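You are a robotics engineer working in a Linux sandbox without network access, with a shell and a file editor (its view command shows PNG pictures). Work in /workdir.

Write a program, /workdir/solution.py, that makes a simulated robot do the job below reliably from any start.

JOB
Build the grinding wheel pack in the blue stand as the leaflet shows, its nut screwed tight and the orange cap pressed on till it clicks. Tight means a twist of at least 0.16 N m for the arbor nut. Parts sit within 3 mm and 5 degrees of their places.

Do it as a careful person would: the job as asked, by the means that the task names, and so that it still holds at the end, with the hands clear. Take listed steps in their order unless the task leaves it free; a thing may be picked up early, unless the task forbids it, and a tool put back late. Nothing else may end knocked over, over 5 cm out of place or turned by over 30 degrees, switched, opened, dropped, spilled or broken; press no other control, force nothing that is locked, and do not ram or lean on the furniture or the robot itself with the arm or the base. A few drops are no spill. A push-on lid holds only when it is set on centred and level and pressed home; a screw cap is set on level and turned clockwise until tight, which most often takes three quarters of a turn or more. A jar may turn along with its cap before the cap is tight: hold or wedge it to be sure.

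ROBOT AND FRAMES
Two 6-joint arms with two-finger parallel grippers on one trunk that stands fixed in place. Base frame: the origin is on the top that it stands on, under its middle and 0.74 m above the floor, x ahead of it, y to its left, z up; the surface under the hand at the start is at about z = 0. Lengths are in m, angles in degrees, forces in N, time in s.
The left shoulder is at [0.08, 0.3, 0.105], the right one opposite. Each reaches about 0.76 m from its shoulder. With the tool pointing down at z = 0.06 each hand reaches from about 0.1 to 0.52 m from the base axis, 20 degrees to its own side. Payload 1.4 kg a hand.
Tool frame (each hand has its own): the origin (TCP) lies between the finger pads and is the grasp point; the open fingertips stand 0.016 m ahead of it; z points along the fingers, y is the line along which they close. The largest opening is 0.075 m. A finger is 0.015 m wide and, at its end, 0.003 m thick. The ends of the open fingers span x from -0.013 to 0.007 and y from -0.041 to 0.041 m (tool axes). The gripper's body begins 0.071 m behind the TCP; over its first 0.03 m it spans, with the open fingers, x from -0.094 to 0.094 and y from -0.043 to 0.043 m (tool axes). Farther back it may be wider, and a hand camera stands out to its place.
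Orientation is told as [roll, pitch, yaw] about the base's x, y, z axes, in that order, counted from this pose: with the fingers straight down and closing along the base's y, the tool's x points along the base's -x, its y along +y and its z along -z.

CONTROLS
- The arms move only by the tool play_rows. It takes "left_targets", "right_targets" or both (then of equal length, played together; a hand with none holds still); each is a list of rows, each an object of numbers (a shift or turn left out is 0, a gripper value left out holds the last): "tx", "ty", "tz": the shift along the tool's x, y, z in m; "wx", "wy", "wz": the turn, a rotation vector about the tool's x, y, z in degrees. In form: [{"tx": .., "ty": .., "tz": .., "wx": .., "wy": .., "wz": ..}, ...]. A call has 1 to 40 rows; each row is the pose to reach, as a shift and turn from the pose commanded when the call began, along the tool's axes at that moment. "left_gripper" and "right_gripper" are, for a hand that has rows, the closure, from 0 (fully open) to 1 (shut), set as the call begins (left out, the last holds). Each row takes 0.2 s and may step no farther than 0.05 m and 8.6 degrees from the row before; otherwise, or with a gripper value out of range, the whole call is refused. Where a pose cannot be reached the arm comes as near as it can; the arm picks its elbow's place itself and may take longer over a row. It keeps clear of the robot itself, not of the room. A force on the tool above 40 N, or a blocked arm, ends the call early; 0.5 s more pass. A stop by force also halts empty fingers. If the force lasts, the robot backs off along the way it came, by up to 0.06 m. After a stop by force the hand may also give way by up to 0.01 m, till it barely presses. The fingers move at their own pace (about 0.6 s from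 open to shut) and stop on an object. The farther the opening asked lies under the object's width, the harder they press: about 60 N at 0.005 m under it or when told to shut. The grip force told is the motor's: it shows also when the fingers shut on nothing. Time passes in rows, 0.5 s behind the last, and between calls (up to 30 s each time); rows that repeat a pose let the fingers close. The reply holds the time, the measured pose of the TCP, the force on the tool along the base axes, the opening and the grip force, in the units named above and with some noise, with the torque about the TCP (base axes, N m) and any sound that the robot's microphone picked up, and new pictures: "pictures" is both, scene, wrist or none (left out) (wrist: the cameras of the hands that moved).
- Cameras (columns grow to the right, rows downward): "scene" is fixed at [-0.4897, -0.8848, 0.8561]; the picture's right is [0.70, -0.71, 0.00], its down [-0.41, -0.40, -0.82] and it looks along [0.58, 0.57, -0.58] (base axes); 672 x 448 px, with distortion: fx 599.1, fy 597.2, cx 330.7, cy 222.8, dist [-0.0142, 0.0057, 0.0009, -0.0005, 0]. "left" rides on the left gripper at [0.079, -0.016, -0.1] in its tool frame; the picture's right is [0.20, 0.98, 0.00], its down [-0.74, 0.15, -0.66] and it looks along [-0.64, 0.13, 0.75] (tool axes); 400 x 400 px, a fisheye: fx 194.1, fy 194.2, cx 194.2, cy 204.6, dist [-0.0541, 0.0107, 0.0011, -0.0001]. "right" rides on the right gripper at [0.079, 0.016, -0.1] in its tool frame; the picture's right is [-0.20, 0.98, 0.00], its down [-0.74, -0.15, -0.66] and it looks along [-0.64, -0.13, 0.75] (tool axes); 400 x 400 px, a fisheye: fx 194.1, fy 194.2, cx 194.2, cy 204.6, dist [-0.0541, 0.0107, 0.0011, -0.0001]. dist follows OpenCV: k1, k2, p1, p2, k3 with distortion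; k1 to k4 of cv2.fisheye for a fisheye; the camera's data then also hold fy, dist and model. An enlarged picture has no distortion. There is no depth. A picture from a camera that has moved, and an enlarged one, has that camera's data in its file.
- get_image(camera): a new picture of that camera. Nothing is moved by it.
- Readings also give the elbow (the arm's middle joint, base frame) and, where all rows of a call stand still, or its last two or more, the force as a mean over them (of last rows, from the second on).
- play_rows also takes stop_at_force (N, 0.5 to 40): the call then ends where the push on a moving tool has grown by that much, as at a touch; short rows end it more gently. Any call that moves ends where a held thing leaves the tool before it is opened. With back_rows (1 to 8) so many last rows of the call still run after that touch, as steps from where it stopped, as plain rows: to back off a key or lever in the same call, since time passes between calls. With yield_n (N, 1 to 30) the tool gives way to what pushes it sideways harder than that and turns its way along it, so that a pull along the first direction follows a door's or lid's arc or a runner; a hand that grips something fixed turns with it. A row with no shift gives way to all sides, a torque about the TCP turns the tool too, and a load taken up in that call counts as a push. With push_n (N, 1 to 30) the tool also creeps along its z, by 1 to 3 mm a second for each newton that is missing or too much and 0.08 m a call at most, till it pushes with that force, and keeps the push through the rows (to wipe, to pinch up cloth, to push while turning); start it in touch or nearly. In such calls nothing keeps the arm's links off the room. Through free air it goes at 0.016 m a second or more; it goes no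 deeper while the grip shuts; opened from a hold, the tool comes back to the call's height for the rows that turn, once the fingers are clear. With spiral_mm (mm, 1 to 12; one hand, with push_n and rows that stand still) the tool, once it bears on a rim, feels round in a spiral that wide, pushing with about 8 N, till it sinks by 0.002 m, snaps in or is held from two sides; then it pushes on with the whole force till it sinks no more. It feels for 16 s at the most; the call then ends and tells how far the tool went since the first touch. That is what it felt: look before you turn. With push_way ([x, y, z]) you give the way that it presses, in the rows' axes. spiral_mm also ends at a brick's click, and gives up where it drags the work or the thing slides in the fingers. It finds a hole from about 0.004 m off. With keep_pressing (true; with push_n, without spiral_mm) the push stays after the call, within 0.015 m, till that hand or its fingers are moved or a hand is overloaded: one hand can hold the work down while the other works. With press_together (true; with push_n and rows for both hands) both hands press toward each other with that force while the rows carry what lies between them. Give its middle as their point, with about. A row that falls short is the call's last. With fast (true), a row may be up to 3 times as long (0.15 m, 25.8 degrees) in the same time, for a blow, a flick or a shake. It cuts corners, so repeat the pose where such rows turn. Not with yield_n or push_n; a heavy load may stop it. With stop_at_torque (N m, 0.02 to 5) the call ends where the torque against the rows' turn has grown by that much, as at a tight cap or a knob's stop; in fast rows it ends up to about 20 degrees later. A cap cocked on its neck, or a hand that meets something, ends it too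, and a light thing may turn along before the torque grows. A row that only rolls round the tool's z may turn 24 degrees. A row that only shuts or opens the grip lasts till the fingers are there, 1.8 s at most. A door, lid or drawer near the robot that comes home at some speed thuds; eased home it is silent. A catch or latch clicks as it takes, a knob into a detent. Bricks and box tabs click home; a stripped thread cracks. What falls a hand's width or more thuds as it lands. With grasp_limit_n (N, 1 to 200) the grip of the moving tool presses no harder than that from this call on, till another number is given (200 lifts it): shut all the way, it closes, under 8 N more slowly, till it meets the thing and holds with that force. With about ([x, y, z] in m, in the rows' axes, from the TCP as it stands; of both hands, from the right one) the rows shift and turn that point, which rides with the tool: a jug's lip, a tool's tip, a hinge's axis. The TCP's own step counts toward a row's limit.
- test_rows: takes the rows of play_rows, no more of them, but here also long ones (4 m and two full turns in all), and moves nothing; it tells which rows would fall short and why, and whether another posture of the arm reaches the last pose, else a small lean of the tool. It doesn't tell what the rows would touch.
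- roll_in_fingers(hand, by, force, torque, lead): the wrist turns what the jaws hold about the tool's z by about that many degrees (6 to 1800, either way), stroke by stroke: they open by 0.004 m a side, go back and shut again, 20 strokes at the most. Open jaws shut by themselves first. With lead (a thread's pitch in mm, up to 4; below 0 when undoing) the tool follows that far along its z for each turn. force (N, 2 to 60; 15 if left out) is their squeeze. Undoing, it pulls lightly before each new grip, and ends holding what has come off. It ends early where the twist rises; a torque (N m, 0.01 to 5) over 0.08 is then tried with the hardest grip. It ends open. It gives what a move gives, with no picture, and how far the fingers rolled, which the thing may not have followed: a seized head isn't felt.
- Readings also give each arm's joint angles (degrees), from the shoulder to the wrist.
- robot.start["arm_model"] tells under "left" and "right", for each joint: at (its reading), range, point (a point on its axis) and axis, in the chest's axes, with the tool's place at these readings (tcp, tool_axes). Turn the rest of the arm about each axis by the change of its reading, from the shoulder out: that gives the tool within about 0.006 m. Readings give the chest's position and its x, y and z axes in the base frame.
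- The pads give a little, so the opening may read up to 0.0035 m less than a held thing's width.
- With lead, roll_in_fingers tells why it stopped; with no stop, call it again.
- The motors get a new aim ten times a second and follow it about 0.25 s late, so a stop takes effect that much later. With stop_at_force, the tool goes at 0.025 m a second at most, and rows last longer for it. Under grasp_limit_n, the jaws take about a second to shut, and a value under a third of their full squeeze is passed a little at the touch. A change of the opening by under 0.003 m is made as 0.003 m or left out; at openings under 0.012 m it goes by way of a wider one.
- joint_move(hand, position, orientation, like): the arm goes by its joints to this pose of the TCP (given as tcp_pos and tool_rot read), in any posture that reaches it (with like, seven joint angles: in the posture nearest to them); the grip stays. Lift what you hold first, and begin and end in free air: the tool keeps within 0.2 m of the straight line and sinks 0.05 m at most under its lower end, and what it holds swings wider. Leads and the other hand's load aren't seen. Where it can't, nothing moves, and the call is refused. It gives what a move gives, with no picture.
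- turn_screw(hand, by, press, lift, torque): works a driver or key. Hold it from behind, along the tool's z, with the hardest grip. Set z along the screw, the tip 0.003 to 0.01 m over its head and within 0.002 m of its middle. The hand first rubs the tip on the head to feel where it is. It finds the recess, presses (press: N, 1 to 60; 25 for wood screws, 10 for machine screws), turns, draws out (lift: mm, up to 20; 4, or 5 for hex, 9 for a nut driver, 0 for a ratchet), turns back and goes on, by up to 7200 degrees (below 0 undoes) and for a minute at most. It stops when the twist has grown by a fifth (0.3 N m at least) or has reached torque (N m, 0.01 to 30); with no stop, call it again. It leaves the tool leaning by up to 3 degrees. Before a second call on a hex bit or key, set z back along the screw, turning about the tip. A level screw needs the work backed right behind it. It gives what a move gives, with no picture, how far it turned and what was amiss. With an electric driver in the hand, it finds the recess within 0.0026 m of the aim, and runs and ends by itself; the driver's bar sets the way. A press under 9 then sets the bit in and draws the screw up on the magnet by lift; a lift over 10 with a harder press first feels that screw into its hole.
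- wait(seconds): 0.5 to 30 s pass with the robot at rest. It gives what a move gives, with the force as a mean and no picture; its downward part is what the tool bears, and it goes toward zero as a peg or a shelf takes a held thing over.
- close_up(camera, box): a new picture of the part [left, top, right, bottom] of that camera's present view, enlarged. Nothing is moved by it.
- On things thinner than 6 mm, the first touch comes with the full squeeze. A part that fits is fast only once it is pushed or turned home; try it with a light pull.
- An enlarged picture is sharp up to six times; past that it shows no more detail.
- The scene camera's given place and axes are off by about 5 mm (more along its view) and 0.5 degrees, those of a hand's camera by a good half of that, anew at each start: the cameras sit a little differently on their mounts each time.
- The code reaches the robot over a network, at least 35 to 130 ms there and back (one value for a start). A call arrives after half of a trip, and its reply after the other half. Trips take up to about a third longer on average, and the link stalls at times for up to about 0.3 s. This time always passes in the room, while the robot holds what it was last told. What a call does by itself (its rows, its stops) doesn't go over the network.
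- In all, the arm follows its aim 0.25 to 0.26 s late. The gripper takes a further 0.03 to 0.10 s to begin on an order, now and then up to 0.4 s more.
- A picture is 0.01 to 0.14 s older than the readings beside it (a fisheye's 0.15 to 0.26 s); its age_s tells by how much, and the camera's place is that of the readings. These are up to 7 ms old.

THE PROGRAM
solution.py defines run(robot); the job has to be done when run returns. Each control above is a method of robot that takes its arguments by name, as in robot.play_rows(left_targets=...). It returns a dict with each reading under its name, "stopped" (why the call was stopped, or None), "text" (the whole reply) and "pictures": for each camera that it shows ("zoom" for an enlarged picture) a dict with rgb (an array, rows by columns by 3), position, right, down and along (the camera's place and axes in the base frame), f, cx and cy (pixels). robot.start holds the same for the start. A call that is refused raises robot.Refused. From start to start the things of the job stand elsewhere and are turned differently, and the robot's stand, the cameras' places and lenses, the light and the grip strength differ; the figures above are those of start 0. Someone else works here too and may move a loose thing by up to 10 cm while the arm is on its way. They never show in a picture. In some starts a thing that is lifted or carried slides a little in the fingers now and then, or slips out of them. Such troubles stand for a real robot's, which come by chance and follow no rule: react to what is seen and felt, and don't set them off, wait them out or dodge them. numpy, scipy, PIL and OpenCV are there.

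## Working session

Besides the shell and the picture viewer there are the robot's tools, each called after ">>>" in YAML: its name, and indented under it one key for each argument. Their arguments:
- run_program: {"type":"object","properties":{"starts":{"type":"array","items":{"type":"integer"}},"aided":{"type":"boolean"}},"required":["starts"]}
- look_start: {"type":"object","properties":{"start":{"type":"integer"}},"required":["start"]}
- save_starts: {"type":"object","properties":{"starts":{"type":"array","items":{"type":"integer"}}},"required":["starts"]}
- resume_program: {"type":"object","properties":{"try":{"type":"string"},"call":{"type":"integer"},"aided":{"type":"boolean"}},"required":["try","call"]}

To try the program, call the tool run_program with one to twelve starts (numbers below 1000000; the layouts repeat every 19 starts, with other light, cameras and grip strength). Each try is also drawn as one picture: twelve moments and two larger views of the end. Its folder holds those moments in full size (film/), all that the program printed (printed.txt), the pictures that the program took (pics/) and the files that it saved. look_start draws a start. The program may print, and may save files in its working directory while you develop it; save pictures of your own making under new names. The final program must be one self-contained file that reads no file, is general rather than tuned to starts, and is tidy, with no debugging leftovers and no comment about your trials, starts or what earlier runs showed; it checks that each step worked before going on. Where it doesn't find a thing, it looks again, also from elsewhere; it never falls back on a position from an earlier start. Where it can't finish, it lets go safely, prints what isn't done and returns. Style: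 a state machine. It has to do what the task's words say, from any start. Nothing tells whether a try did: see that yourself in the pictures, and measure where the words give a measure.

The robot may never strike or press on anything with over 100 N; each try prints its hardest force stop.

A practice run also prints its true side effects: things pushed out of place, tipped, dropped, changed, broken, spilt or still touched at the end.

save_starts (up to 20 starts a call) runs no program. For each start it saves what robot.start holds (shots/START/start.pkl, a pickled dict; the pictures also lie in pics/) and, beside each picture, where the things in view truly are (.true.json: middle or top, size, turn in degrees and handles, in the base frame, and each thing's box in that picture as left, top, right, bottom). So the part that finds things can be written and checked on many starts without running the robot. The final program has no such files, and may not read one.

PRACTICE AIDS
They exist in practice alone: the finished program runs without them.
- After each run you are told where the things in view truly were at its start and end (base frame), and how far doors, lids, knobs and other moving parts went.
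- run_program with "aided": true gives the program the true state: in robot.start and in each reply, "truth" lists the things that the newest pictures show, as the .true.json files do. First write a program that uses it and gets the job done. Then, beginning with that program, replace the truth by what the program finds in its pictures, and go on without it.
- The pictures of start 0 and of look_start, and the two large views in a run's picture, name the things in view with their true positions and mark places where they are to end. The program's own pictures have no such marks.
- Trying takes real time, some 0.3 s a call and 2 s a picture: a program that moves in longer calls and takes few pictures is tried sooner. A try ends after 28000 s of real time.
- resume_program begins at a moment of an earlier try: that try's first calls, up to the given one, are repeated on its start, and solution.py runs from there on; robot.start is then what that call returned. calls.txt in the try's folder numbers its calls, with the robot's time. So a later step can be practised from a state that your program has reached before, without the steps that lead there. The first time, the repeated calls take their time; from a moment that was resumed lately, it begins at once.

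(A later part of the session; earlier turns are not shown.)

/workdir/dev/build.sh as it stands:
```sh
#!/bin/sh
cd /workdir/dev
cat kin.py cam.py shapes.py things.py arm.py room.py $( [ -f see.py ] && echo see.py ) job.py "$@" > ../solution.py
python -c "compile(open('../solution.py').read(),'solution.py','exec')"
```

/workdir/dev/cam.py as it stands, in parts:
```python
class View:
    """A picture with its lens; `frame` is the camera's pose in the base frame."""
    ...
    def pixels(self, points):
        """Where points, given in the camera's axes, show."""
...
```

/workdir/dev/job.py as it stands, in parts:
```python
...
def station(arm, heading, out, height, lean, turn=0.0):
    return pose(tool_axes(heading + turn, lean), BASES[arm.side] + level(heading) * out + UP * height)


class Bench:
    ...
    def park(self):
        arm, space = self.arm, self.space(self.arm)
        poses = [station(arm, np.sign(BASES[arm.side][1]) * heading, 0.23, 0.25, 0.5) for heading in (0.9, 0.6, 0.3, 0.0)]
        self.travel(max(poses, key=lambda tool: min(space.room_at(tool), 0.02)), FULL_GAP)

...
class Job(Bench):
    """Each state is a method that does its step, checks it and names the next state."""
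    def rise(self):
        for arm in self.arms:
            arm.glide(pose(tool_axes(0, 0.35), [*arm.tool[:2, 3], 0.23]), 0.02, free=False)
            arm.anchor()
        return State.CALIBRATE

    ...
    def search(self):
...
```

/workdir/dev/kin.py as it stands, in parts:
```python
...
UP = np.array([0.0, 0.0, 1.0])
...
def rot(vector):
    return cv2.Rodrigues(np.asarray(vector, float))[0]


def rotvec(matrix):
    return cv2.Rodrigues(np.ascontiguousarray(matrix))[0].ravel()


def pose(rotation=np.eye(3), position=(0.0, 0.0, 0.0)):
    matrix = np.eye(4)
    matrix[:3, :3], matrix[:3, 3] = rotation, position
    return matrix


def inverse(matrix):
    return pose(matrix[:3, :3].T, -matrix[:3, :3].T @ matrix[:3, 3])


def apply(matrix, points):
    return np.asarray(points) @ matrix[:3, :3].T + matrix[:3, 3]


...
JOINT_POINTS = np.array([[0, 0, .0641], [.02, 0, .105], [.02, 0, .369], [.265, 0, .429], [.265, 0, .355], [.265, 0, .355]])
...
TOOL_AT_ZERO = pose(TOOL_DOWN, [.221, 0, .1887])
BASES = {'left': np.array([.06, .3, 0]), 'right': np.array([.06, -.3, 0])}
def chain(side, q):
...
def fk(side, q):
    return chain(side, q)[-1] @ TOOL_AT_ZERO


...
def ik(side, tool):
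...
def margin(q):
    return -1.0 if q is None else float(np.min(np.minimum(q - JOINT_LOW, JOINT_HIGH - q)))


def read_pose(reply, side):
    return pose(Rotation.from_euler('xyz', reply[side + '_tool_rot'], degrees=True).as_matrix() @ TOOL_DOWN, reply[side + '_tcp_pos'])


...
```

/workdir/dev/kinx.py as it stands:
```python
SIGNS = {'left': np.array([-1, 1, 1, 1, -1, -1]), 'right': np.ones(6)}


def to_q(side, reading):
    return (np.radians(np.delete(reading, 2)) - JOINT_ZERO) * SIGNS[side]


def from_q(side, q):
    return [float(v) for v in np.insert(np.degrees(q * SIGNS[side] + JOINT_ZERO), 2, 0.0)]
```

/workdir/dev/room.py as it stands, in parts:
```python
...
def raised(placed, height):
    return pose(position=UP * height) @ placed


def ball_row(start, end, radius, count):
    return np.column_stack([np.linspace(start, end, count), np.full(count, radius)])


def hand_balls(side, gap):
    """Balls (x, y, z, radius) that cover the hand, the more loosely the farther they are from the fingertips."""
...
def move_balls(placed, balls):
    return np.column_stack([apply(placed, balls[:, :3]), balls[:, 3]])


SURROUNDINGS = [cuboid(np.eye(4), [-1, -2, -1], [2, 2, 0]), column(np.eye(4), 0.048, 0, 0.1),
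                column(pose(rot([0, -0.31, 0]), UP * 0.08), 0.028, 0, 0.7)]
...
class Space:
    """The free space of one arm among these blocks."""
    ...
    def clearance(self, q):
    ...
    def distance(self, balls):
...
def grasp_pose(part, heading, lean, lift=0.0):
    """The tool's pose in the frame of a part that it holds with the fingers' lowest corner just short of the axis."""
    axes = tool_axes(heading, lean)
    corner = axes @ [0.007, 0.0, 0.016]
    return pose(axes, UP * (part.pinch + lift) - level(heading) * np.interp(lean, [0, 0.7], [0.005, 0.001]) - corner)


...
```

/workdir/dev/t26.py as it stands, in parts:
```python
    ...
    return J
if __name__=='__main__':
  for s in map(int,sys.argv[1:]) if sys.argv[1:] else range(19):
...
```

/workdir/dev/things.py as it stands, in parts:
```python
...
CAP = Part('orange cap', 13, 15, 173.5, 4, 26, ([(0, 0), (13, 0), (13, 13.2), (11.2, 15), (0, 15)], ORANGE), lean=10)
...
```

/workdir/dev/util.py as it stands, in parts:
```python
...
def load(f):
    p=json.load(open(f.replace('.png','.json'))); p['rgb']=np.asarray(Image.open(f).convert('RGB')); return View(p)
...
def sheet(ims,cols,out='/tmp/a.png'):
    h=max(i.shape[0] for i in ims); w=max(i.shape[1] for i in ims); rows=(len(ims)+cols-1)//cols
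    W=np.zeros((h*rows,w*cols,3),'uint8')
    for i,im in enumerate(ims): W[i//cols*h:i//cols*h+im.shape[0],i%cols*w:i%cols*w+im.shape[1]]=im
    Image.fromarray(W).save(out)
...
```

View /tmp/a.png

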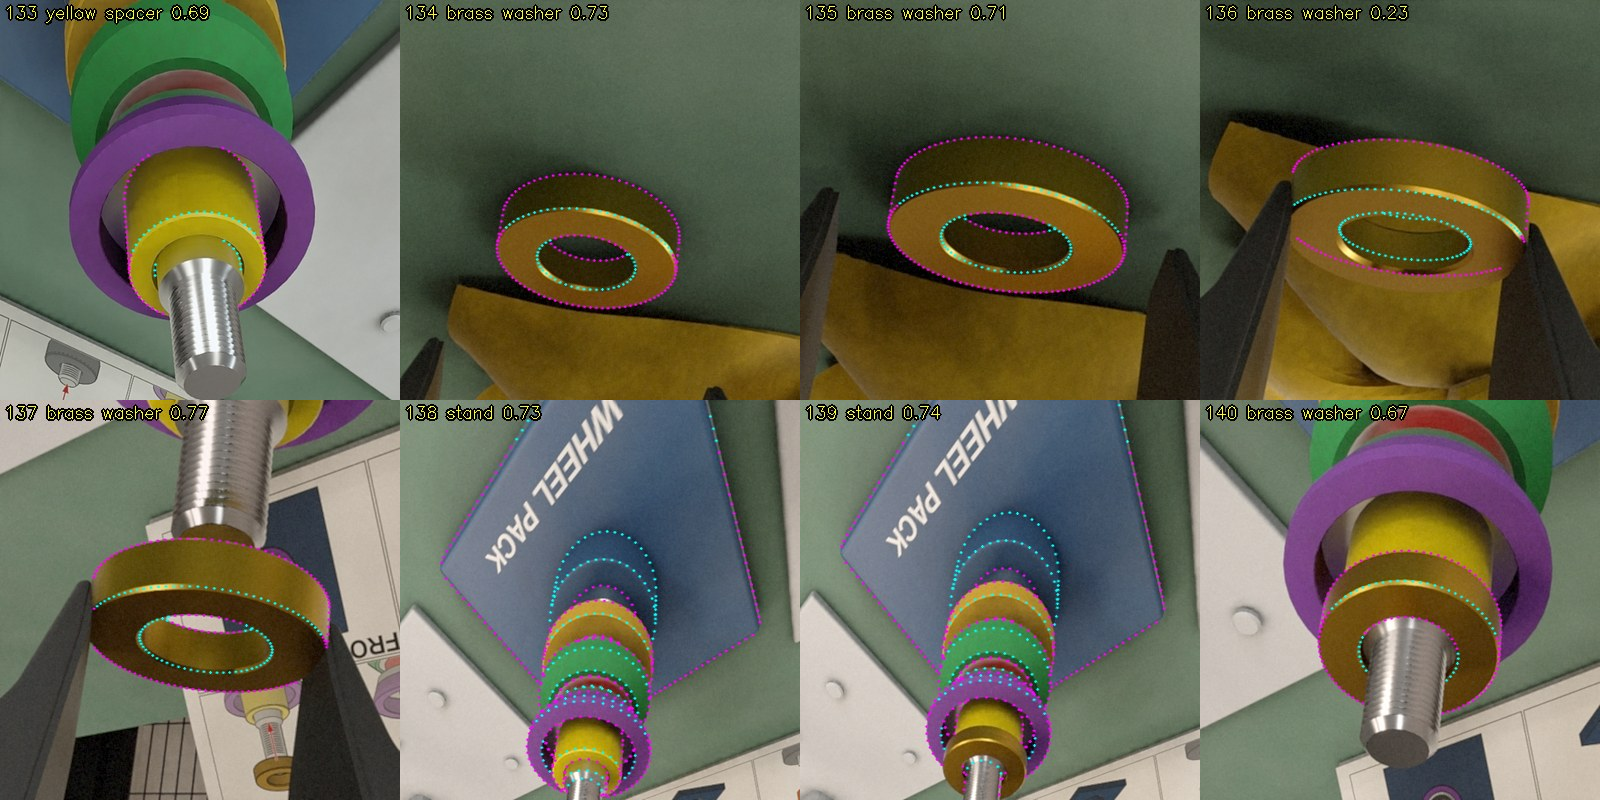

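```bash
cd /workdir/dev && cat > x4.py <<'EOF'

def run(robot):
    import pickle,time
    J=Job(robot); J.rise(); J.arm=J.arms[0]; J.park(); arm=J.arm=J.arms[1]
    rng=np.random.default_rng(1); out=[]; origin=inverse(fk('right',arm.command))
    def row(t):
        m=origin@t; return dict(zip(('tx','ty','tz','wx','wy','wz'),[*m[:3,3].tolist(),*np.degrees(rotvec(m[:3,:3])).tolist()]))
    sp=Space('right',SURROUNDINGS,hand_balls('right',.075))
    while len(out)<900:
        mast=len(out)>=600
        t=station(arm,rng.uniform(.9,1.7) if mast else rng.uniform(-.6,.3),rng.uniform(.15,.6) if mast else rng.uniform(.07,.28),rng.uniform(.017,.1),np.radians(rng.uniform(-42,60)),np.radians(rng.uniform(-120,120)))
        q=ik('right',t)
        if margin(q)<.05 or not -.03<sp.clearance(q): continue
        if Space('right',SURROUNDINGS[1:],sp.hand).clearance(q)>.045: continue
        try: r=robot.test_rows(right_targets=[row(raised(t,.0))])
        except robot.Refused as e: r={'text':'REF '+str(e)}
        out.append((t,q,r['text'],{k:v for k,v in r.items() if k not in('text','pictures')}))
    pickle.dump(out,open('tests.pkl','wb'))
EOF
./build.sh x4.py
```

```text
(no output)
```

>>> run_program:
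  starts: [15]
  aided: true

```text
start 15: the program ran to its end; ended at 106 s after 905 calls; force stops 0; side effects: none; picture: runs/023_start15/film.png
truly, at the start (base frame, m): arbor stand middle [0.297, 0.033, 0.023], turned -88.0 degrees; grinding arbor middle [0.363, -0.295, 0.087], turned -90.0 degrees; red spacer middle [0.458, -0.275, 0.005], turned -28.0 degrees; gold flat wheel middle [0.289, 0.206, 0.013], turned -168.0 degrees; blue spacer middle [0.282, -0.185, 0.016], turned -101.0 degrees; green bevel wheel middle [0.354, 0.338, 0.014], turned -92.0 degrees; red spacer middle [0.227, -0.415, 0.005], turned -70.0 degrees; purple cup wheel middle [0.232, 0.361, 0.017], turned -21.0 degrees; yellow spacer middle [0.254, -0.088, 0.019], turned 14.0 degrees; brass washer middle [0.357, 0.454, 0.004], turned 174.0 degrees; arbor nut middle [0.527, 0.308, 0.006], turned 37.0 degrees; thread cap middle [0.087, -0.138, 0.008], turned -150.0 degrees; wheel board middle [0.309, 0.254, 0.007], turned -92.0 degrees; spacer board middle [0.32, -0.21, 0.015], turned -90.0 degrees; duster middle [0.286, 0.542, 0.023], its own corners [[0.331, 0.58, 0.001], [0.387, 0.484, 0.002], [0.283, 0.556, 0.058], [0.262, 0.645, 0.001]], 23% lying open; leaflet middle [0.574, 0.04, 0.133], turned -90.0 degrees
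truly, at the end (base frame, m): arbor stand middle [0.297, 0.033, 0.023], turned -88.0 degrees; grinding arbor middle [0.363, -0.295, 0.087], turned -90.0 degrees; red spacer middle [0.458, -0.275, 0.005], turned -28.0 degrees; gold flat wheel middle [0.289, 0.206, 0.013], turned -168.0 degrees; blue spacer middle [0.282, -0.185, 0.016], turned -101.0 degrees; green bevel wheel middle [0.354, 0.338, 0.014], turned -92.0 degrees; red spacer middle [0.227, -0.415, 0.005], turned -70.0 degrees; purple cup wheel middle [0.232, 0.361, 0.017], turned -21.0 degrees; brass washer middle [0.357, 0.454, 0.004], turned 174.0 degrees; arbor nut middle [0.527, 0.308, 0.006], turned 37.0 degrees; thread cap middle [0.087, -0.138, 0.008], turned -150.0 degrees; spacer board middle [0.32, -0.21, 0.015], turned -90.0 degrees; duster middle [0.286, 0.542, 0.023], its own corners [[0.331, 0.58, 0.001], [0.387, 0.484, 0.002], [0.283, 0.556, 0.058], [0.262, 0.645, 0.001]], 23% lying open; wheel board middle [0.309, 0.254, 0.007], turned -92.0 degrees; leaflet middle [0.574, 0.04, 0.133], turned -90.0 degrees
```

```bash
cd /workdir/dev && cat > t30.py <<'EOF'
from util import *
import re
D=pickle.load(open('../runs/023_start15/tests.pkl','rb'))
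if __name__=='__main__':
  for k,n in collections.Counter(re.sub(r'-?[0-9.]+','N',d[2])[:260] for d in D).most_common(8): print(n,k)
  print(D[0][3])
  sp=Space('right',SURROUNDINGS[1:],hand_balls('right',.075))
  for name,S in (('base',D[:600]),('mast',D[600:])):
    c=np.array([sp.clearance(d[1]) for d in S]); bad=np.array(['would meet' in d[2] for d in S])
    print(name,[(int(lo*1000),int(bad[(c>=lo)&(c<lo+.01)].sum()),int(((c>=lo)&(c<lo+.01)).sum())) for lo in np.arange(-.03,.05,.01)])
EOF
python t30.py
```

```text
680 every row is in reach
139 right hand would fall short: row N (row N: the arm would meet the robot's body; short by N m and N degrees; no clear posture reaches the last pose from here; it does with the tool turned by [N, N, N] degrees about the base axes)
34 right hand would fall short: row N (row N: the arm would meet the robot's body; short by N m and N degrees; no clear posture reaches the last pose from here)
18 right hand would fall short: row N (row N: joint N at its end (N is at the shoulder); short by N m and N degrees; another posture of the arm reaches the last pose)
8 right hand would fall short: row N (row N: the arm would meet the robot's body; short by N m and N degrees; another posture of the arm reaches the last pose)
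5 right hand would fall short: row N (row N: the arm would meet the other arm; short by N m and N degrees; no clear posture reaches the last pose from here)
5 right hand would fall short: row N (row N: the arm would meet the other arm; short by N m and N degrees; no clear posture reaches the last pose from here; it does with the tool turned by [N, N, N] degrees about the base axes)
4 right hand would fall short: row N (row N: joint N at its end (N is at the shoulder); short by N m and N degrees; no clear posture reaches the last pose from here)
{'stopped': None, 'every row is in reach': '', 'truth': [{'name': 'arbor stand', 'centre': [0.297, 0.033, 0.023], 'size': [0.14, 0.14, 0.045], 'yaw': -88.0, 'tilt': 0, 'foot_top_z': [0.0, 0.045]}, {'name': 'grinding arbor', 'centre': [0.363, -0.295, 0.087], 'size': [0.04, 0.04, 0.156], 'yaw': -90.0, 'tilt': 0, 'foot_top_z': [0.009, 0.165]}, {'name': 'red spacer', 'centre': [0.458, -0.275, 0.005], 'size': [0.032, 0.032, 0.01], 'yaw': -28.0, 'tilt': 0, 'foot_top_z': [0.0, 0.01]}, {'name': 'gold flat wheel', 'centre': [0.289, 0.206, 0.013], 'size': [0.058, 0.058, 0.01], 'yaw': -168.0, 'tilt': 0, 'foot_top_z': [0.008, 0.018]}, {'name': 'blue spacer', 'centre': [0.282, -0.185, 0.016], 'size': [0.032, 0.032, 0.015], 'yaw': -101.0, 'tilt': 0, 'foot_top_z': [0.008, 0.023]}, {'name': 'green bevel wheel', 'centre': [0.354, 0.338, 0.014], 'size': [0.056, 0.056, 0.012], 'yaw': -92.0, 'tilt': 0, 'foot_top_z': [0.008, 0.02]}, {'name': 'red spacer', 'centre': [0.227, -0.415, 0.005], 'size': [0.032, 0.032, 0.01], 'yaw': -70.0, 'tilt': 0, 'foot_top_z': [0.0, 0.01]}, {'name': 'purple cup wheel', 'centre': [0.232, 0.361, 0.017], 'size': [0.058, 0.058, 0.017], 'yaw': -21.0, 'tilt': 0, 'foot_top_z': [0.008, 0.025]}, {'name': 'yellow spacer', 'centre':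 [0.254, -0.088, 0.019], 'size': [0.032, 0.032, 0.022], 'yaw': 14.0, 'tilt': 0, 'foot_top_z': [0.008, 0.03]}, {'name': 'brass washer', 'centre': [0.357, 0.454, 0.004], 'size': [0.038, 0.038, 0.008], 'yaw': 174.0, 'tilt': 0, 'foot_top_z': [0.0, 0.008]}, {'name': 'arbor nut', 'centre': [0.527, 0.308, 0.006], 'size': [0.04, 0.04, 0.012], 'yaw': 37.0, 'tilt': 0, 'foot_top_z': [0.0, 0.012]}, {'name': 'thread cap', 'centre': [0.087, -0.138, 0.008], 'size': [0.026, 0.026, 0.015], 'yaw': -150.0, 'tilt': 0, 'foot_top_z': [0.0, 0.015]}, {'name': 'spacer board', 'centre': [0.32, -0.21, 0.015], 'size': [0.26, 0.175, 0.029], 'yaw': -90.0, 'tilt': 0, 'foot_top_z': [0.0, 0.029]}, {'name': 'duster', 'centre': [0.286, 0.542, 0.023], 'corners': [[0.387, 0.484, 0.002], [0.342, 0.613, 0.015], [0.211, 0.609, 0.017], [0.238, 0.446, 0.024]], 'top_z': 0.062, 'own_corners': [[0.331, 0.58, 0.001], [0.387, 0.484, 0.002], [0.283, 0.556, 0.058], [0.262, 0.645, 0.001]], 'lies_open': 0.23}, {'name': 'wheel board', 'centre': [0.309, 0.254, 0.007], 'size': [0.26, 0.175, 0.013], 'yaw': -92.0, 'tilt': 0, 'foot_top_z': [0.0, 0.013]}, {'name': 'leaflet', 'centre': [0.574, 0.04, 0.133], 'size': [0.42, 0.193, 0.265], 'yaw': -90.0, 'tilt': 0, 'foot_top_z': [0.0, 0.265]}]}
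base [(-30, 65, 67), (-19, 41, 72), (-9, 4, 85), (0, 4, 70), (10, 0, 100), (20, 0, 88), (30, 0, 77), (40, 0, 41)]
mast [(-30, 26, 29), (-19, 27, 42), (-9, 11, 33), (0, 3, 43), (10, 5, 39), (20, 2, 43), (30, 2, 49), (40, 1, 22)]
```

```bash
cd /workdir/dev && cat > t31.py <<'EOF'
from t30 import *
np.set_printoptions(precision=0)
H=hand_balls('right',.075)
def table(q):
    fr=chain('right',q); hand=move_balls(fr[-1]@TOOL_AT_ZERO,H)
    sh,(el,wr)=apply(fr[1],JOINT_POINTS[1]),apply(fr[2],JOINT_POINTS[2:4])
    G={'cam':hand[:1],'brk':hand[1:4],'wrist':hand[4:6],'rail':hand[6:46],'fing':hand[46:],'fore':ball_row(el,wr,.06,4)}; o={}
    for g,b in G.items():
        for n,blk in zip(('puck','mast','lbase','base'),SURROUNDINGS[1:]): o[g,n]=Space('right',[blk],H).distance(b)
        if g!='fore':
            u,a=el-sh,b[:,:3]-sh; a-=np.outer(np.clip(a@u/(u@u),0,1),u); o[g,'upper']=(np.linalg.norm(a,axis=1)-b[:,3]).min()-.055
    return o
def show(q): return ' '.join('%s-%s %.0f'%(*k,v*1000) for k,v in sorted(table(q).items(),key=lambda x:x[1])[:3])
if __name__=='__main__':
  for t,q,txt,_ in D:
    c=min(table(q).values())
    if "robot's body" in txt and c>-.006: print(t[:3,3]*1000,np.degrees(q),show(q),re.search('short by (\S+) m and (\S+)',txt).groups(),'another' in txt)
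  S=collections.defaultdict(lambda:[[],[]])
  for t,q,txt,_ in D:
    k,v=min(table(q).items(),key=lambda x:x[1]); S[k]["robot's body" in txt].append(v*1000)
  for k,(ok,bad) in S.items(): print(k,'ok min',np.sort(ok)[:4],'bad max',np.sort(bad)[-5:])
  for z in (.036,.004):
    q=ik('right',pose(position=[.1353,-.2402,.0036+z])@grasp_pose(CAP,np.radians(38.5-40),np.radians(-30))); print(np.degrees(q),show(q))
EOF
python t31.py 2>/dev/null
```

```text
[ 149. -334.   20.] [-60.   9.  50. -25. -15.  21.] fing-base 4 fing-upper 5 cam-upper 18 ('0.012', '3.0') False
[ 208. -329.   48.] [-47. -36.  61. -28. -46. -86.] rail-upper 0 fing-upper 2 brk-upper 16 ('0.009', '1.0') False
[ 136. -349.   26.] [-57.   9.  46. -21.  -9.  13.] cam-upper 2 fing-base 9 brk-upper 10 ('0.017', '4.0') False
[ 166. -371.   54.] [-78.   1.  48. -19. -23.  35.] fing-upper -4 fing-base 22 rail-upper 24 ('0.003', '1.0') False
[ 244. -254.   44.] [ 27. -50.  68. -57.  22.  25.] brk-upper 2 cam-upper 8 cam-base 23 ('0.006', '1.0') False
[ 197. -332.   24.] [ -61.  -25.   66.  -26.  -52. -108.] rail-upper -6 wrist-upper -1 fing-base 6 ('0.051', '9.0') False
[ 79. 132.  66.] [ 98.  22.   7. -52.  39.  56.] fore-mast 5 brk-puck 14 cam-puck 19 ('0.13', '10.0') True
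[97. 36. 75.] [ 88.  16.   7. -24.  -7. -79.] fing-puck 0 fing-mast 1 rail-mast 6 ('0.011', '4.0') False
[  91. -128.   33.] [115.   1.  47. -30.  24. -52.] fing-puck -3 fore-mast -1 rail-puck 16 ('0.044', '18.0') False
[185. 154.  49.] [ 85.  48. -32. -15.  44.  92.] cam-lbase 42 brk-lbase 50 fore-mast 55 ('0.005', '0.0') False
[ 66. 159.  58.] [ 97.  47. -35. -11.   7. -81.] fore-mast -4 fing-lbase 25 fing-puck 45 ('0.02', '6.0') False
[180. -96.  39.] [ 54. -37.  68. -74. -11. -11.] cam-upper 13 brk-upper 21 cam-base 27 ('0.013', '3.0') False
[ 47. 121.  54.] [ 99.  22.   6. -48.  30.  55.] fore-mast -1 brk-puck 12 rail-puck 18 ('0.136', '10.0') True
[ 87. -81.  26.] [ 79. -30.  63. -66.  -8. -13.] cam-upper -1 fing-puck 11 brk-upper 13 ('0.13', '29.0') False
[ 65. -78.  32.] [ 70. -33.  67. -67. -35. -41.] cam-upper 32 brk-upper 35 fing-puck 39 ('0.115', '32.0') True
[ 73. 222.  42.] [ 87.  27.  13. -90.  -5.  -5.] fing-lbase 23 cam-puck 33 fore-mast 40 ('0.069', '11.0') False
[  62. -113.   82.] [ 88.   3.  25. -16.  -1.   4.] fing-mast -5 fing-puck 4 rail-mast 18 ('0.003', '1.0') False
[ 10. 151.  41.] [ 81.  39.  -9. -32. -29.  94.] fing-puck 33 fing-lbase 40 fing-mast 54 ('0.014', '1.0') False
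[102. 213.  67.] [ 85.  27.   2. -73.   1.   1.] fing-lbase 13 cam-puck 35 brk-puck 53 ('0.029', '4.0') False
[ 86. 180.  24.] [ 80.  37.  -8. -48. -32. -56.] fing-lbase 15 rail-lbase 32 wrist-lbase 67 ('0.007', '2.0') False
[ 61. -61.  63.] [ 77. -44.  68. -74. -23. -19.] fing-puck 13 cam-upper 15 brk-upper 22 ('0.148', '37.0') False
[ 52. 204.  56.] [ 79.  51. -36. -18. -23.  97.] fing-lbase -5 rail-lbase 22 brk-lbase 53 ('0.059', '5.0') False
('rail', 'upper') ok min [-10.  -9.  -8.  -7.] bad max [-28. -13. -12.  -6.   0.]
('fing', 'upper') ok min [-16. -16. -15. -15.] bad max [-14. -12. -12.  -7.  -4.]
('cam', 'upper') ok min [-21. -20. -19. -18.] bad max [-8. -1.  2. 13. 32.]
('brk', 'upper') ok min [-12.  -6.  -3.  -1.] bad max [-23. -21.   2.]
('fing', 'base') ok min [] bad max [-11.  -7.   4.]
('fore', 'base') ok min [26.] bad max []
('wrist', 'upper') ok min [15. 20. 24. 29.] bad max []
('fore', 'mast') ok min [-22. -14. -14. -12.] bad max [-26.  -6.  -4.  -1.   5.]
('rail', 'puck') ok min [-12.  -3.  -1.   2.] bad max [-26. -19. -19. -15. -13.]
('fing', 'puck') ok min [-29. -19. -17. -15.] bad max [-15.  -3.   0.  13.  33.]
('fing', 'lbase') ok min [-30. -25. -17. -15.] bad max [-13.  -5.  13.  15.  23.]
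('rail', 'mast') ok min [-23. -18.] bad max [-29. -13.  -8.]
('cam', 'mast') ok min [-9. -6.  2.  4.] bad max [-20. -17. -17. -16. -14.]
('cam', 'puck') ok min [-18. -16.  -9.  -7.] bad max [-27. -18. -15. -13. -13.]
('brk', 'mast') ok min [] bad max [-27. -25.]
('cam', 'lbase') ok min [24.] bad max [42.]
('rail', 'lbase') ok min [-23.  28.  42.] bad max []
('fing', 'mast') ok min [-15.  34.] bad max [-21.  -5.]
('wrist', 'puck') ok min [17.] bad max []
[ 15.   3.  42. -15.  -8.  15.] cam-upper 10 fing-upper 15 brk-upper 19
[ 15.   7.  46. -24.  -8.  15.] cam-upper 7 brk-upper 16 fing-base 24
```

```bash
cd /workdir/dev && cat > t32.py <<'EOF'
from util import *
ims=[]
for s,side in ((11,'right'),(5,'left'),(18,'left'),(0,'left'),(0,'right'),(6,'right')):
    st=pickle.load(open(f'../shots/{s}/start.pkl','rb')); v=View(st['pictures']['scene']); q=ik(side,read_pose(st,side)); fr=chain(side,q)
    B=move_balls(fk(side,q),hand_balls(side,.075)[:6])
    sh,(el,wr)=apply(fr[1],JOINT_POINTS[1]),apply(fr[2],JOINT_POINTS[2:4])
    B=np.concatenate([B,ball_row(sh,el,.055,3),ball_row(el,wr,.06,3),ball_row(BASES[side]+UP*.03,BASES[side]+UP*.03,.048,1)])
    L=apply(inverse(v.told),B[:,:3]); at=v.pixels(L); k=3
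    im=cv2.resize((255*(v.rgb/255)**.55).astype('uint8'),None,fx=k,fy=k,interpolation=cv2.INTER_CUBIC)
    for a,l,b in zip(at,L,B): cv2.circle(im,tuple(int(x*k) for x in a),int(b[3]/l[2]*v.focal[0]*k),(255,0,0),1,cv2.LINE_AA)
    lo=np.maximum((at.min(0)-45)*k,0).astype(int); hi=((at.max(0)+45)*k).astype(int); c=im[lo[1]:hi[1],lo[0]:hi[0]]; f=640/max(c.shape); ims.append(cv2.resize(c,None,fx=f,fy=f,interpolation=cv2.INTER_AREA))
sheet(ims,3)
EOF
python t32.py
```

```text
(no output)
```

View /tmp/a.png

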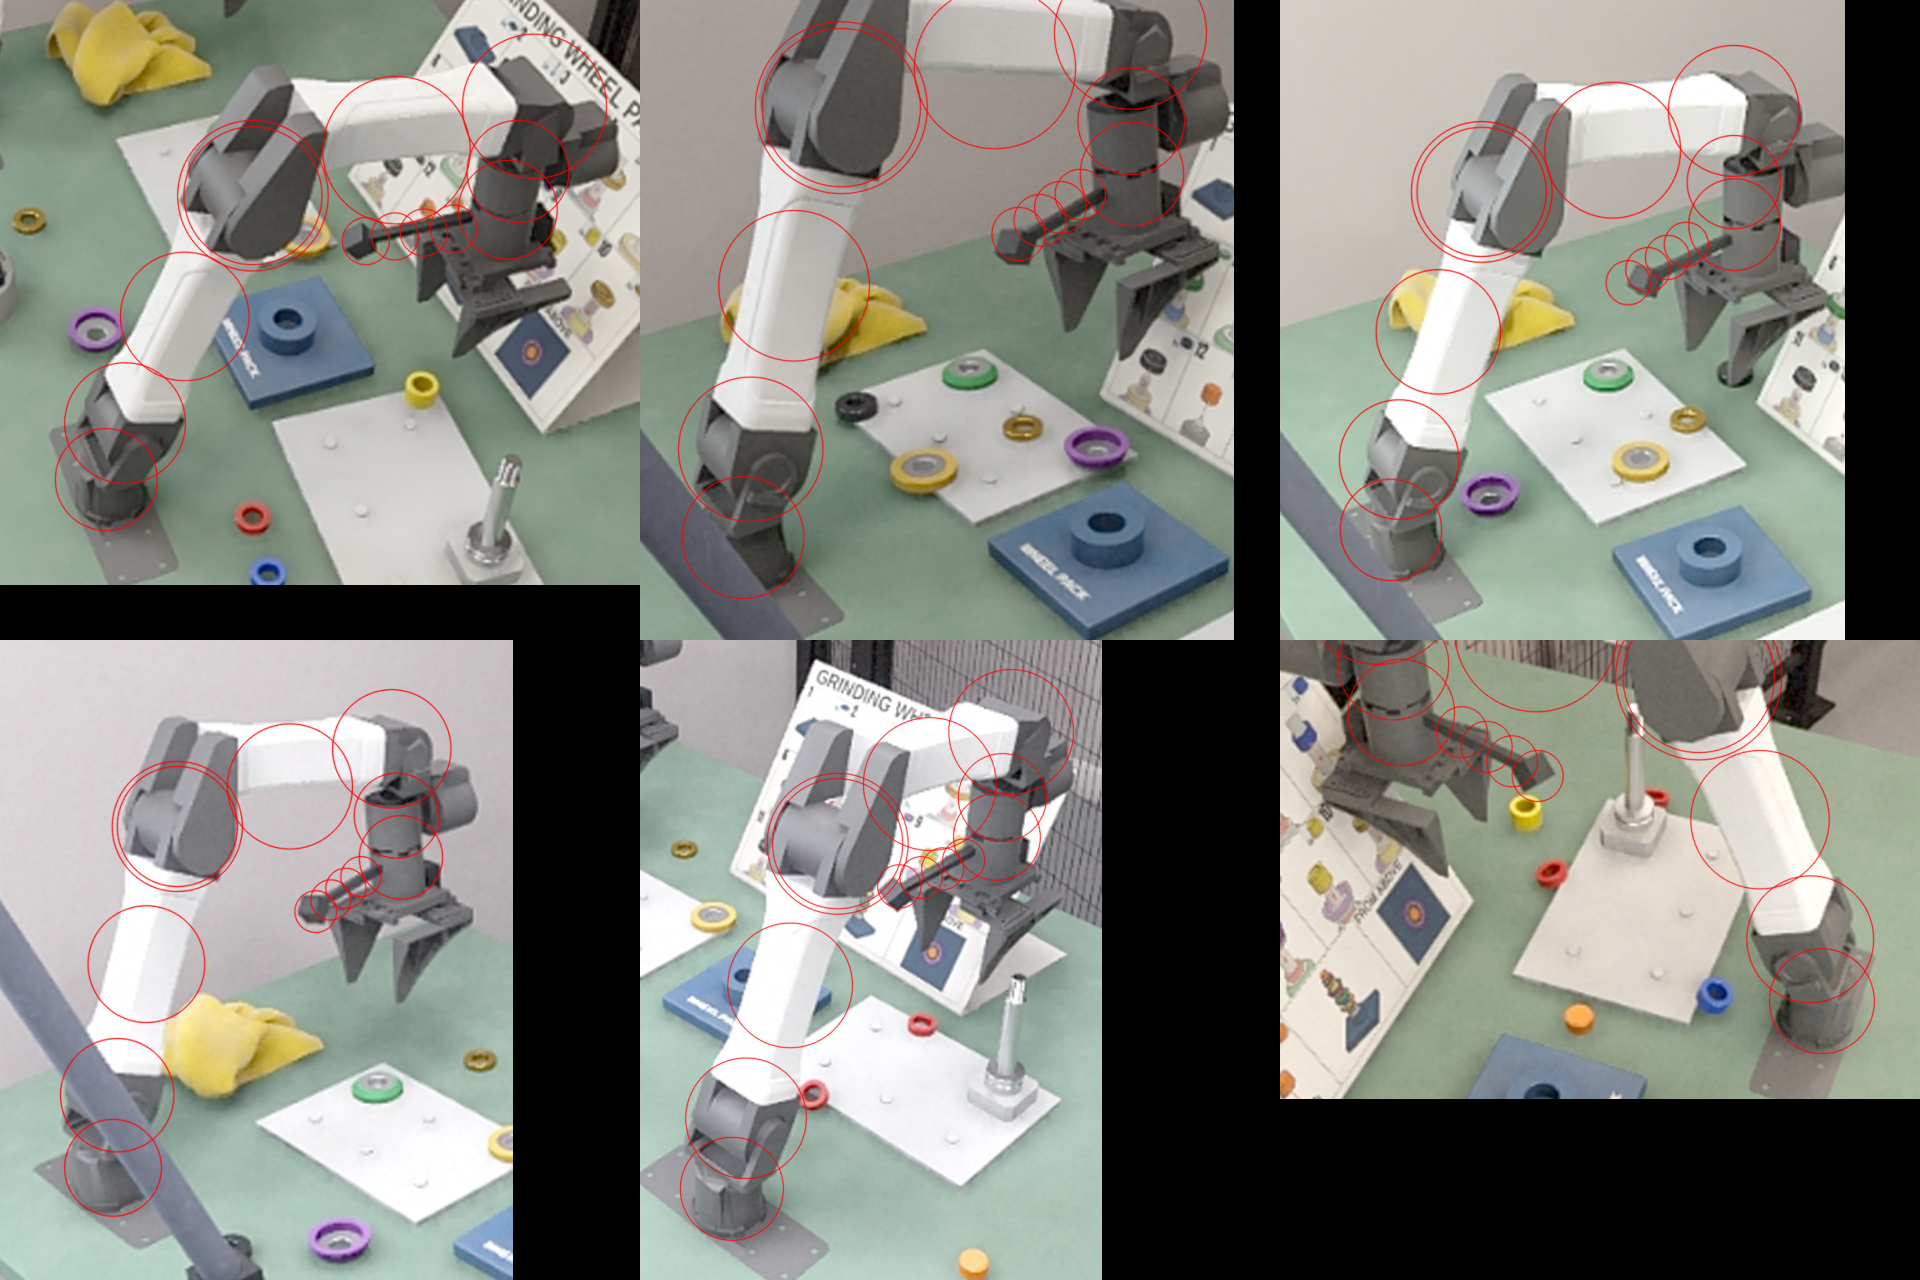

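```bash
cd /workdir/dev && cat > t33.py <<'EOF'
from t30 import *
from scipy.optimize import minimize
np.set_printoptions(precision=0)
H=hand_balls('right',.075)
S=[d for d in D if 'every row' in d[2] or "robot's body" in d[2] and 'another' not in d[2]]
bad=np.array(["robot's body" in d[2] for d in S])
F=[chain('right',d[1]) for d in S]
def links(f): return np.concatenate([move_balls(f[3],ball_row([.31,0,.36],[.34,0,.355],.04,2)),move_balls(f[2],ball_row([.06,0,.42],[.265,0,.429],.045,6)),move_balls(f[1],ball_row([.02,0,.25],[.02,0,.369],.05,3))])
W=np.array([move_balls(f[-1]@TOOL_AT_ZERO,H) for f in F]); A=np.array([links(f) for f in F]); WA=np.concatenate([W,A],1)
L1=np.array([apply(inverse(f[0]),w[:,:3]) for f,w in zip(F,W)]); L2=np.array([apply(inverse(f[1]),w[:,:3]) for f,w in zip(F,W)])
def box(L,R,c,h,rnd=False):
    l=np.abs(L-c)
    if rnd: l=np.stack([np.hypot(l[...,0],l[...,1]),0*l[...,0],l[...,2]],-1)
    b=l-h; return (np.linalg.norm(np.maximum(b,0),axis=2)+np.minimum(b.max(2),0)-R).min(1)
M=inverse(pose(rot([0,-.31,0]),UP*.08))
def parts(x):
    x=x/1000; R=W[...,3]; RA=WA[...,3]
    return np.array([box(L2,R,[.02,0,.25],[x[0],x[1],.13]),box(L1,R,[.02,0,.105],[x[2],x[3],x[4]]),box(W[...,:3],R,[.06,-.3,.03],[x[5],x[5],.04],1),
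      box(WA[...,:3],RA,[0,0,0],[x[6],x[6],x[7]],1),box(apply(M,WA[...,:3]),RA,[0,0,.35],[x[8],x[8],.35],1),box(WA[...,:3],RA,[.06,.3,0],[x[9],x[9],.2],1)])*1000
def loss(x):
    c=parts(x).min(0); m=np.where(bad,c,-c); return np.minimum(np.maximum(m+1.5,0),10).sum()+1e-3*((x-x0)**2).sum()
x0=np.array([38,38,42,42,40,45,40,90,22,50.])
r=minimize(loss,x0,method='Powell',options=dict(maxiter=6,xtol=.01)); print(r.x,loss(x0),r.fun)
c=parts(r.x)
for d,b,cc in zip(S,bad,c.T):
    if (b and cc.min()>2) or (not b and cc.min()<-3): print(b,d[0][:3,3]*1000,np.degrees(d[1]),cc,re.findall(r'short by (\S+)',d[2]))
EOF
python t33.py; sed -i 's/^    B=np.concatenate(\[B,ball_row(sh.*$/    B=np.concatenate([B,move_balls(fr[3],ball_row([.31,0,.36],[.34,0,.355],.04,2)),move_balls(fr[2],ball_row([.06,0,.42],[.265,0,.429],.045,6))])/; s/f=640/f=420/' t32.py; python t32.py
```

```text
[23. 30. 37. 23. 22. 48. 31. 94. 22. 40.] 895.3524783527578 266.86154985053787
True [ 149. -334.   20.] [-60.   9.  50. -25. -15.  21.] [ 36.  15.   5. 301. 288. 549.] ['0.012']
True [ 208. -329.   48.] [-47. -36.  61. -28. -46. -86.] [ 42.  14.  23. 207. 135. 436.] ['0.009']
True [ 176. -299.   21.] [  9. -30.  60. -34.  -4. -39.] [  8.   4.  18. 234. 241. 472.] ['0.018']
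False [ 197. -285.   71.] [ 62. -18.  56. -19.  30. -55.] [ 17.  -4.  17. 137. 148. 344.] []
True [ 136. -349.   26.] [-57.   9.  46. -21.  -9.  13.] [ 20.  28.   9. 302. 289. 549.] ['0.017']
True [ 166. -371.   54.] [-78.   1.  48. -19. -23.  35.] [ 27.  10.  28. 286. 269. 535.] ['0.003']
True [ 244. -254.   44.] [ 27. -50.  68. -57.  22.  25.] [ 58.  12.  23. 195. 204. 463.] ['0.006']
True [ 212. -326.   92.] [-10. -32.  44. -27.  -4. -13.] [ 12.  29.  87. 242. 208. 504.] ['0.008']
False [ 186. -312.   84.] [ 50. -14.  52. -13.  27. -45.] [  5.  -5.  21. 179. 190. 372.] []
True [ 170. -291.   29.] [ 15. -29.  58. -31.  -2. -34.] [  2.   4.  20. 222. 231. 460.] ['0.028']
False [ 132. -297.   27.] [-20.  -7.  54. -24.  -6.  14.] [  5.  10.  -3. 244. 248. 504.] []
True [ 192. -306.   52.] [-40. -37.  59. -20. -43. -93.] [ 30.   3.  17. 209. 141. 446.] ['0.014']
True [ 197. -332.   24.] [ -61.  -25.   66.  -26.  -52. -108.] [ 28.   5.   7. 225. 166. 452.] ['0.051']
True [ 184. -358.   51.] [-80.  -9.  57. -24. -30.  49.] [ 27.   2.  16. 263. 240. 509.] ['0.022']
True [ 229. -332.   78.] [-10. -33.  49. -36.   1.   4.] [ 11.   5.  63. 241. 207. 504.] ['0.004']
True [97. 36. 75.] [ 88.  16.   7. -24.  -7. -79.] [204. 210. 229.  13.   7. 112.] ['0.011']
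True [148. 122.  33.] [ 87.  17.  24. -77.  33.  37.] [238. 267. 282.   5.  28.  89.] ['0.035']
True [ 66. 159.  58.] [ 97.  47. -35. -11.   7. -81.] [189. 331. 346.  63.  26.  17.] ['0.02']
True [180. -96.  39.] [ 54. -37.  68. -74. -11. -11.] [ 77.  24.  27. 109. 120. 321.] ['0.013']
True [ 47. 189.  42.] [ 95.  20.  26. -99.  11.   8.] [247. 282. 289.   2.  11.  62.] ['0.122']
True [ 87. -81.  26.] [ 79. -30.  63. -66.  -8. -13.] [ 59.  11.  18.  29.  35. 300.] ['0.13']
False [125. 186.  45.] [ 76.  46. -30. -18.  -5. 113.] [197. 334. 344. 125. 123.  -4.] []
True [ 73. 222.  42.] [ 87.  27.  13. -90.  -5.  -5.] [254. 304. 312.  51.  63.  31.] ['0.069']
False [  56. -118.   58.] [101. -11.  40. -29.   0. -43.] [ 63.  61.  88.  17. -10. 244.] []
True [ 10. 151.  41.] [ 81.  39.  -9. -32. -29.  94.] [214. 307. 317.  50.  60.  48.] ['0.014']
True [102. 213.  67.] [ 85.  27.   2. -73.   1.   1.] [247. 299. 309.  52.  61.  21.] ['0.029']
True [ 86. 180.  24.] [ 80.  37.  -8. -48. -32. -56.] [229. 319. 330.  95. 106.  24.] ['0.007']
True [ 61. -61.  63.] [ 77. -44.  68. -74. -23. -19.] [ 80.  27.  32.  30.  39. 297.] ['0.148']
True [ 52. 204.  56.] [ 79.  51. -36. -18. -23.  97.] [198. 357. 367. 112. 104.   4.] ['0.059']
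```

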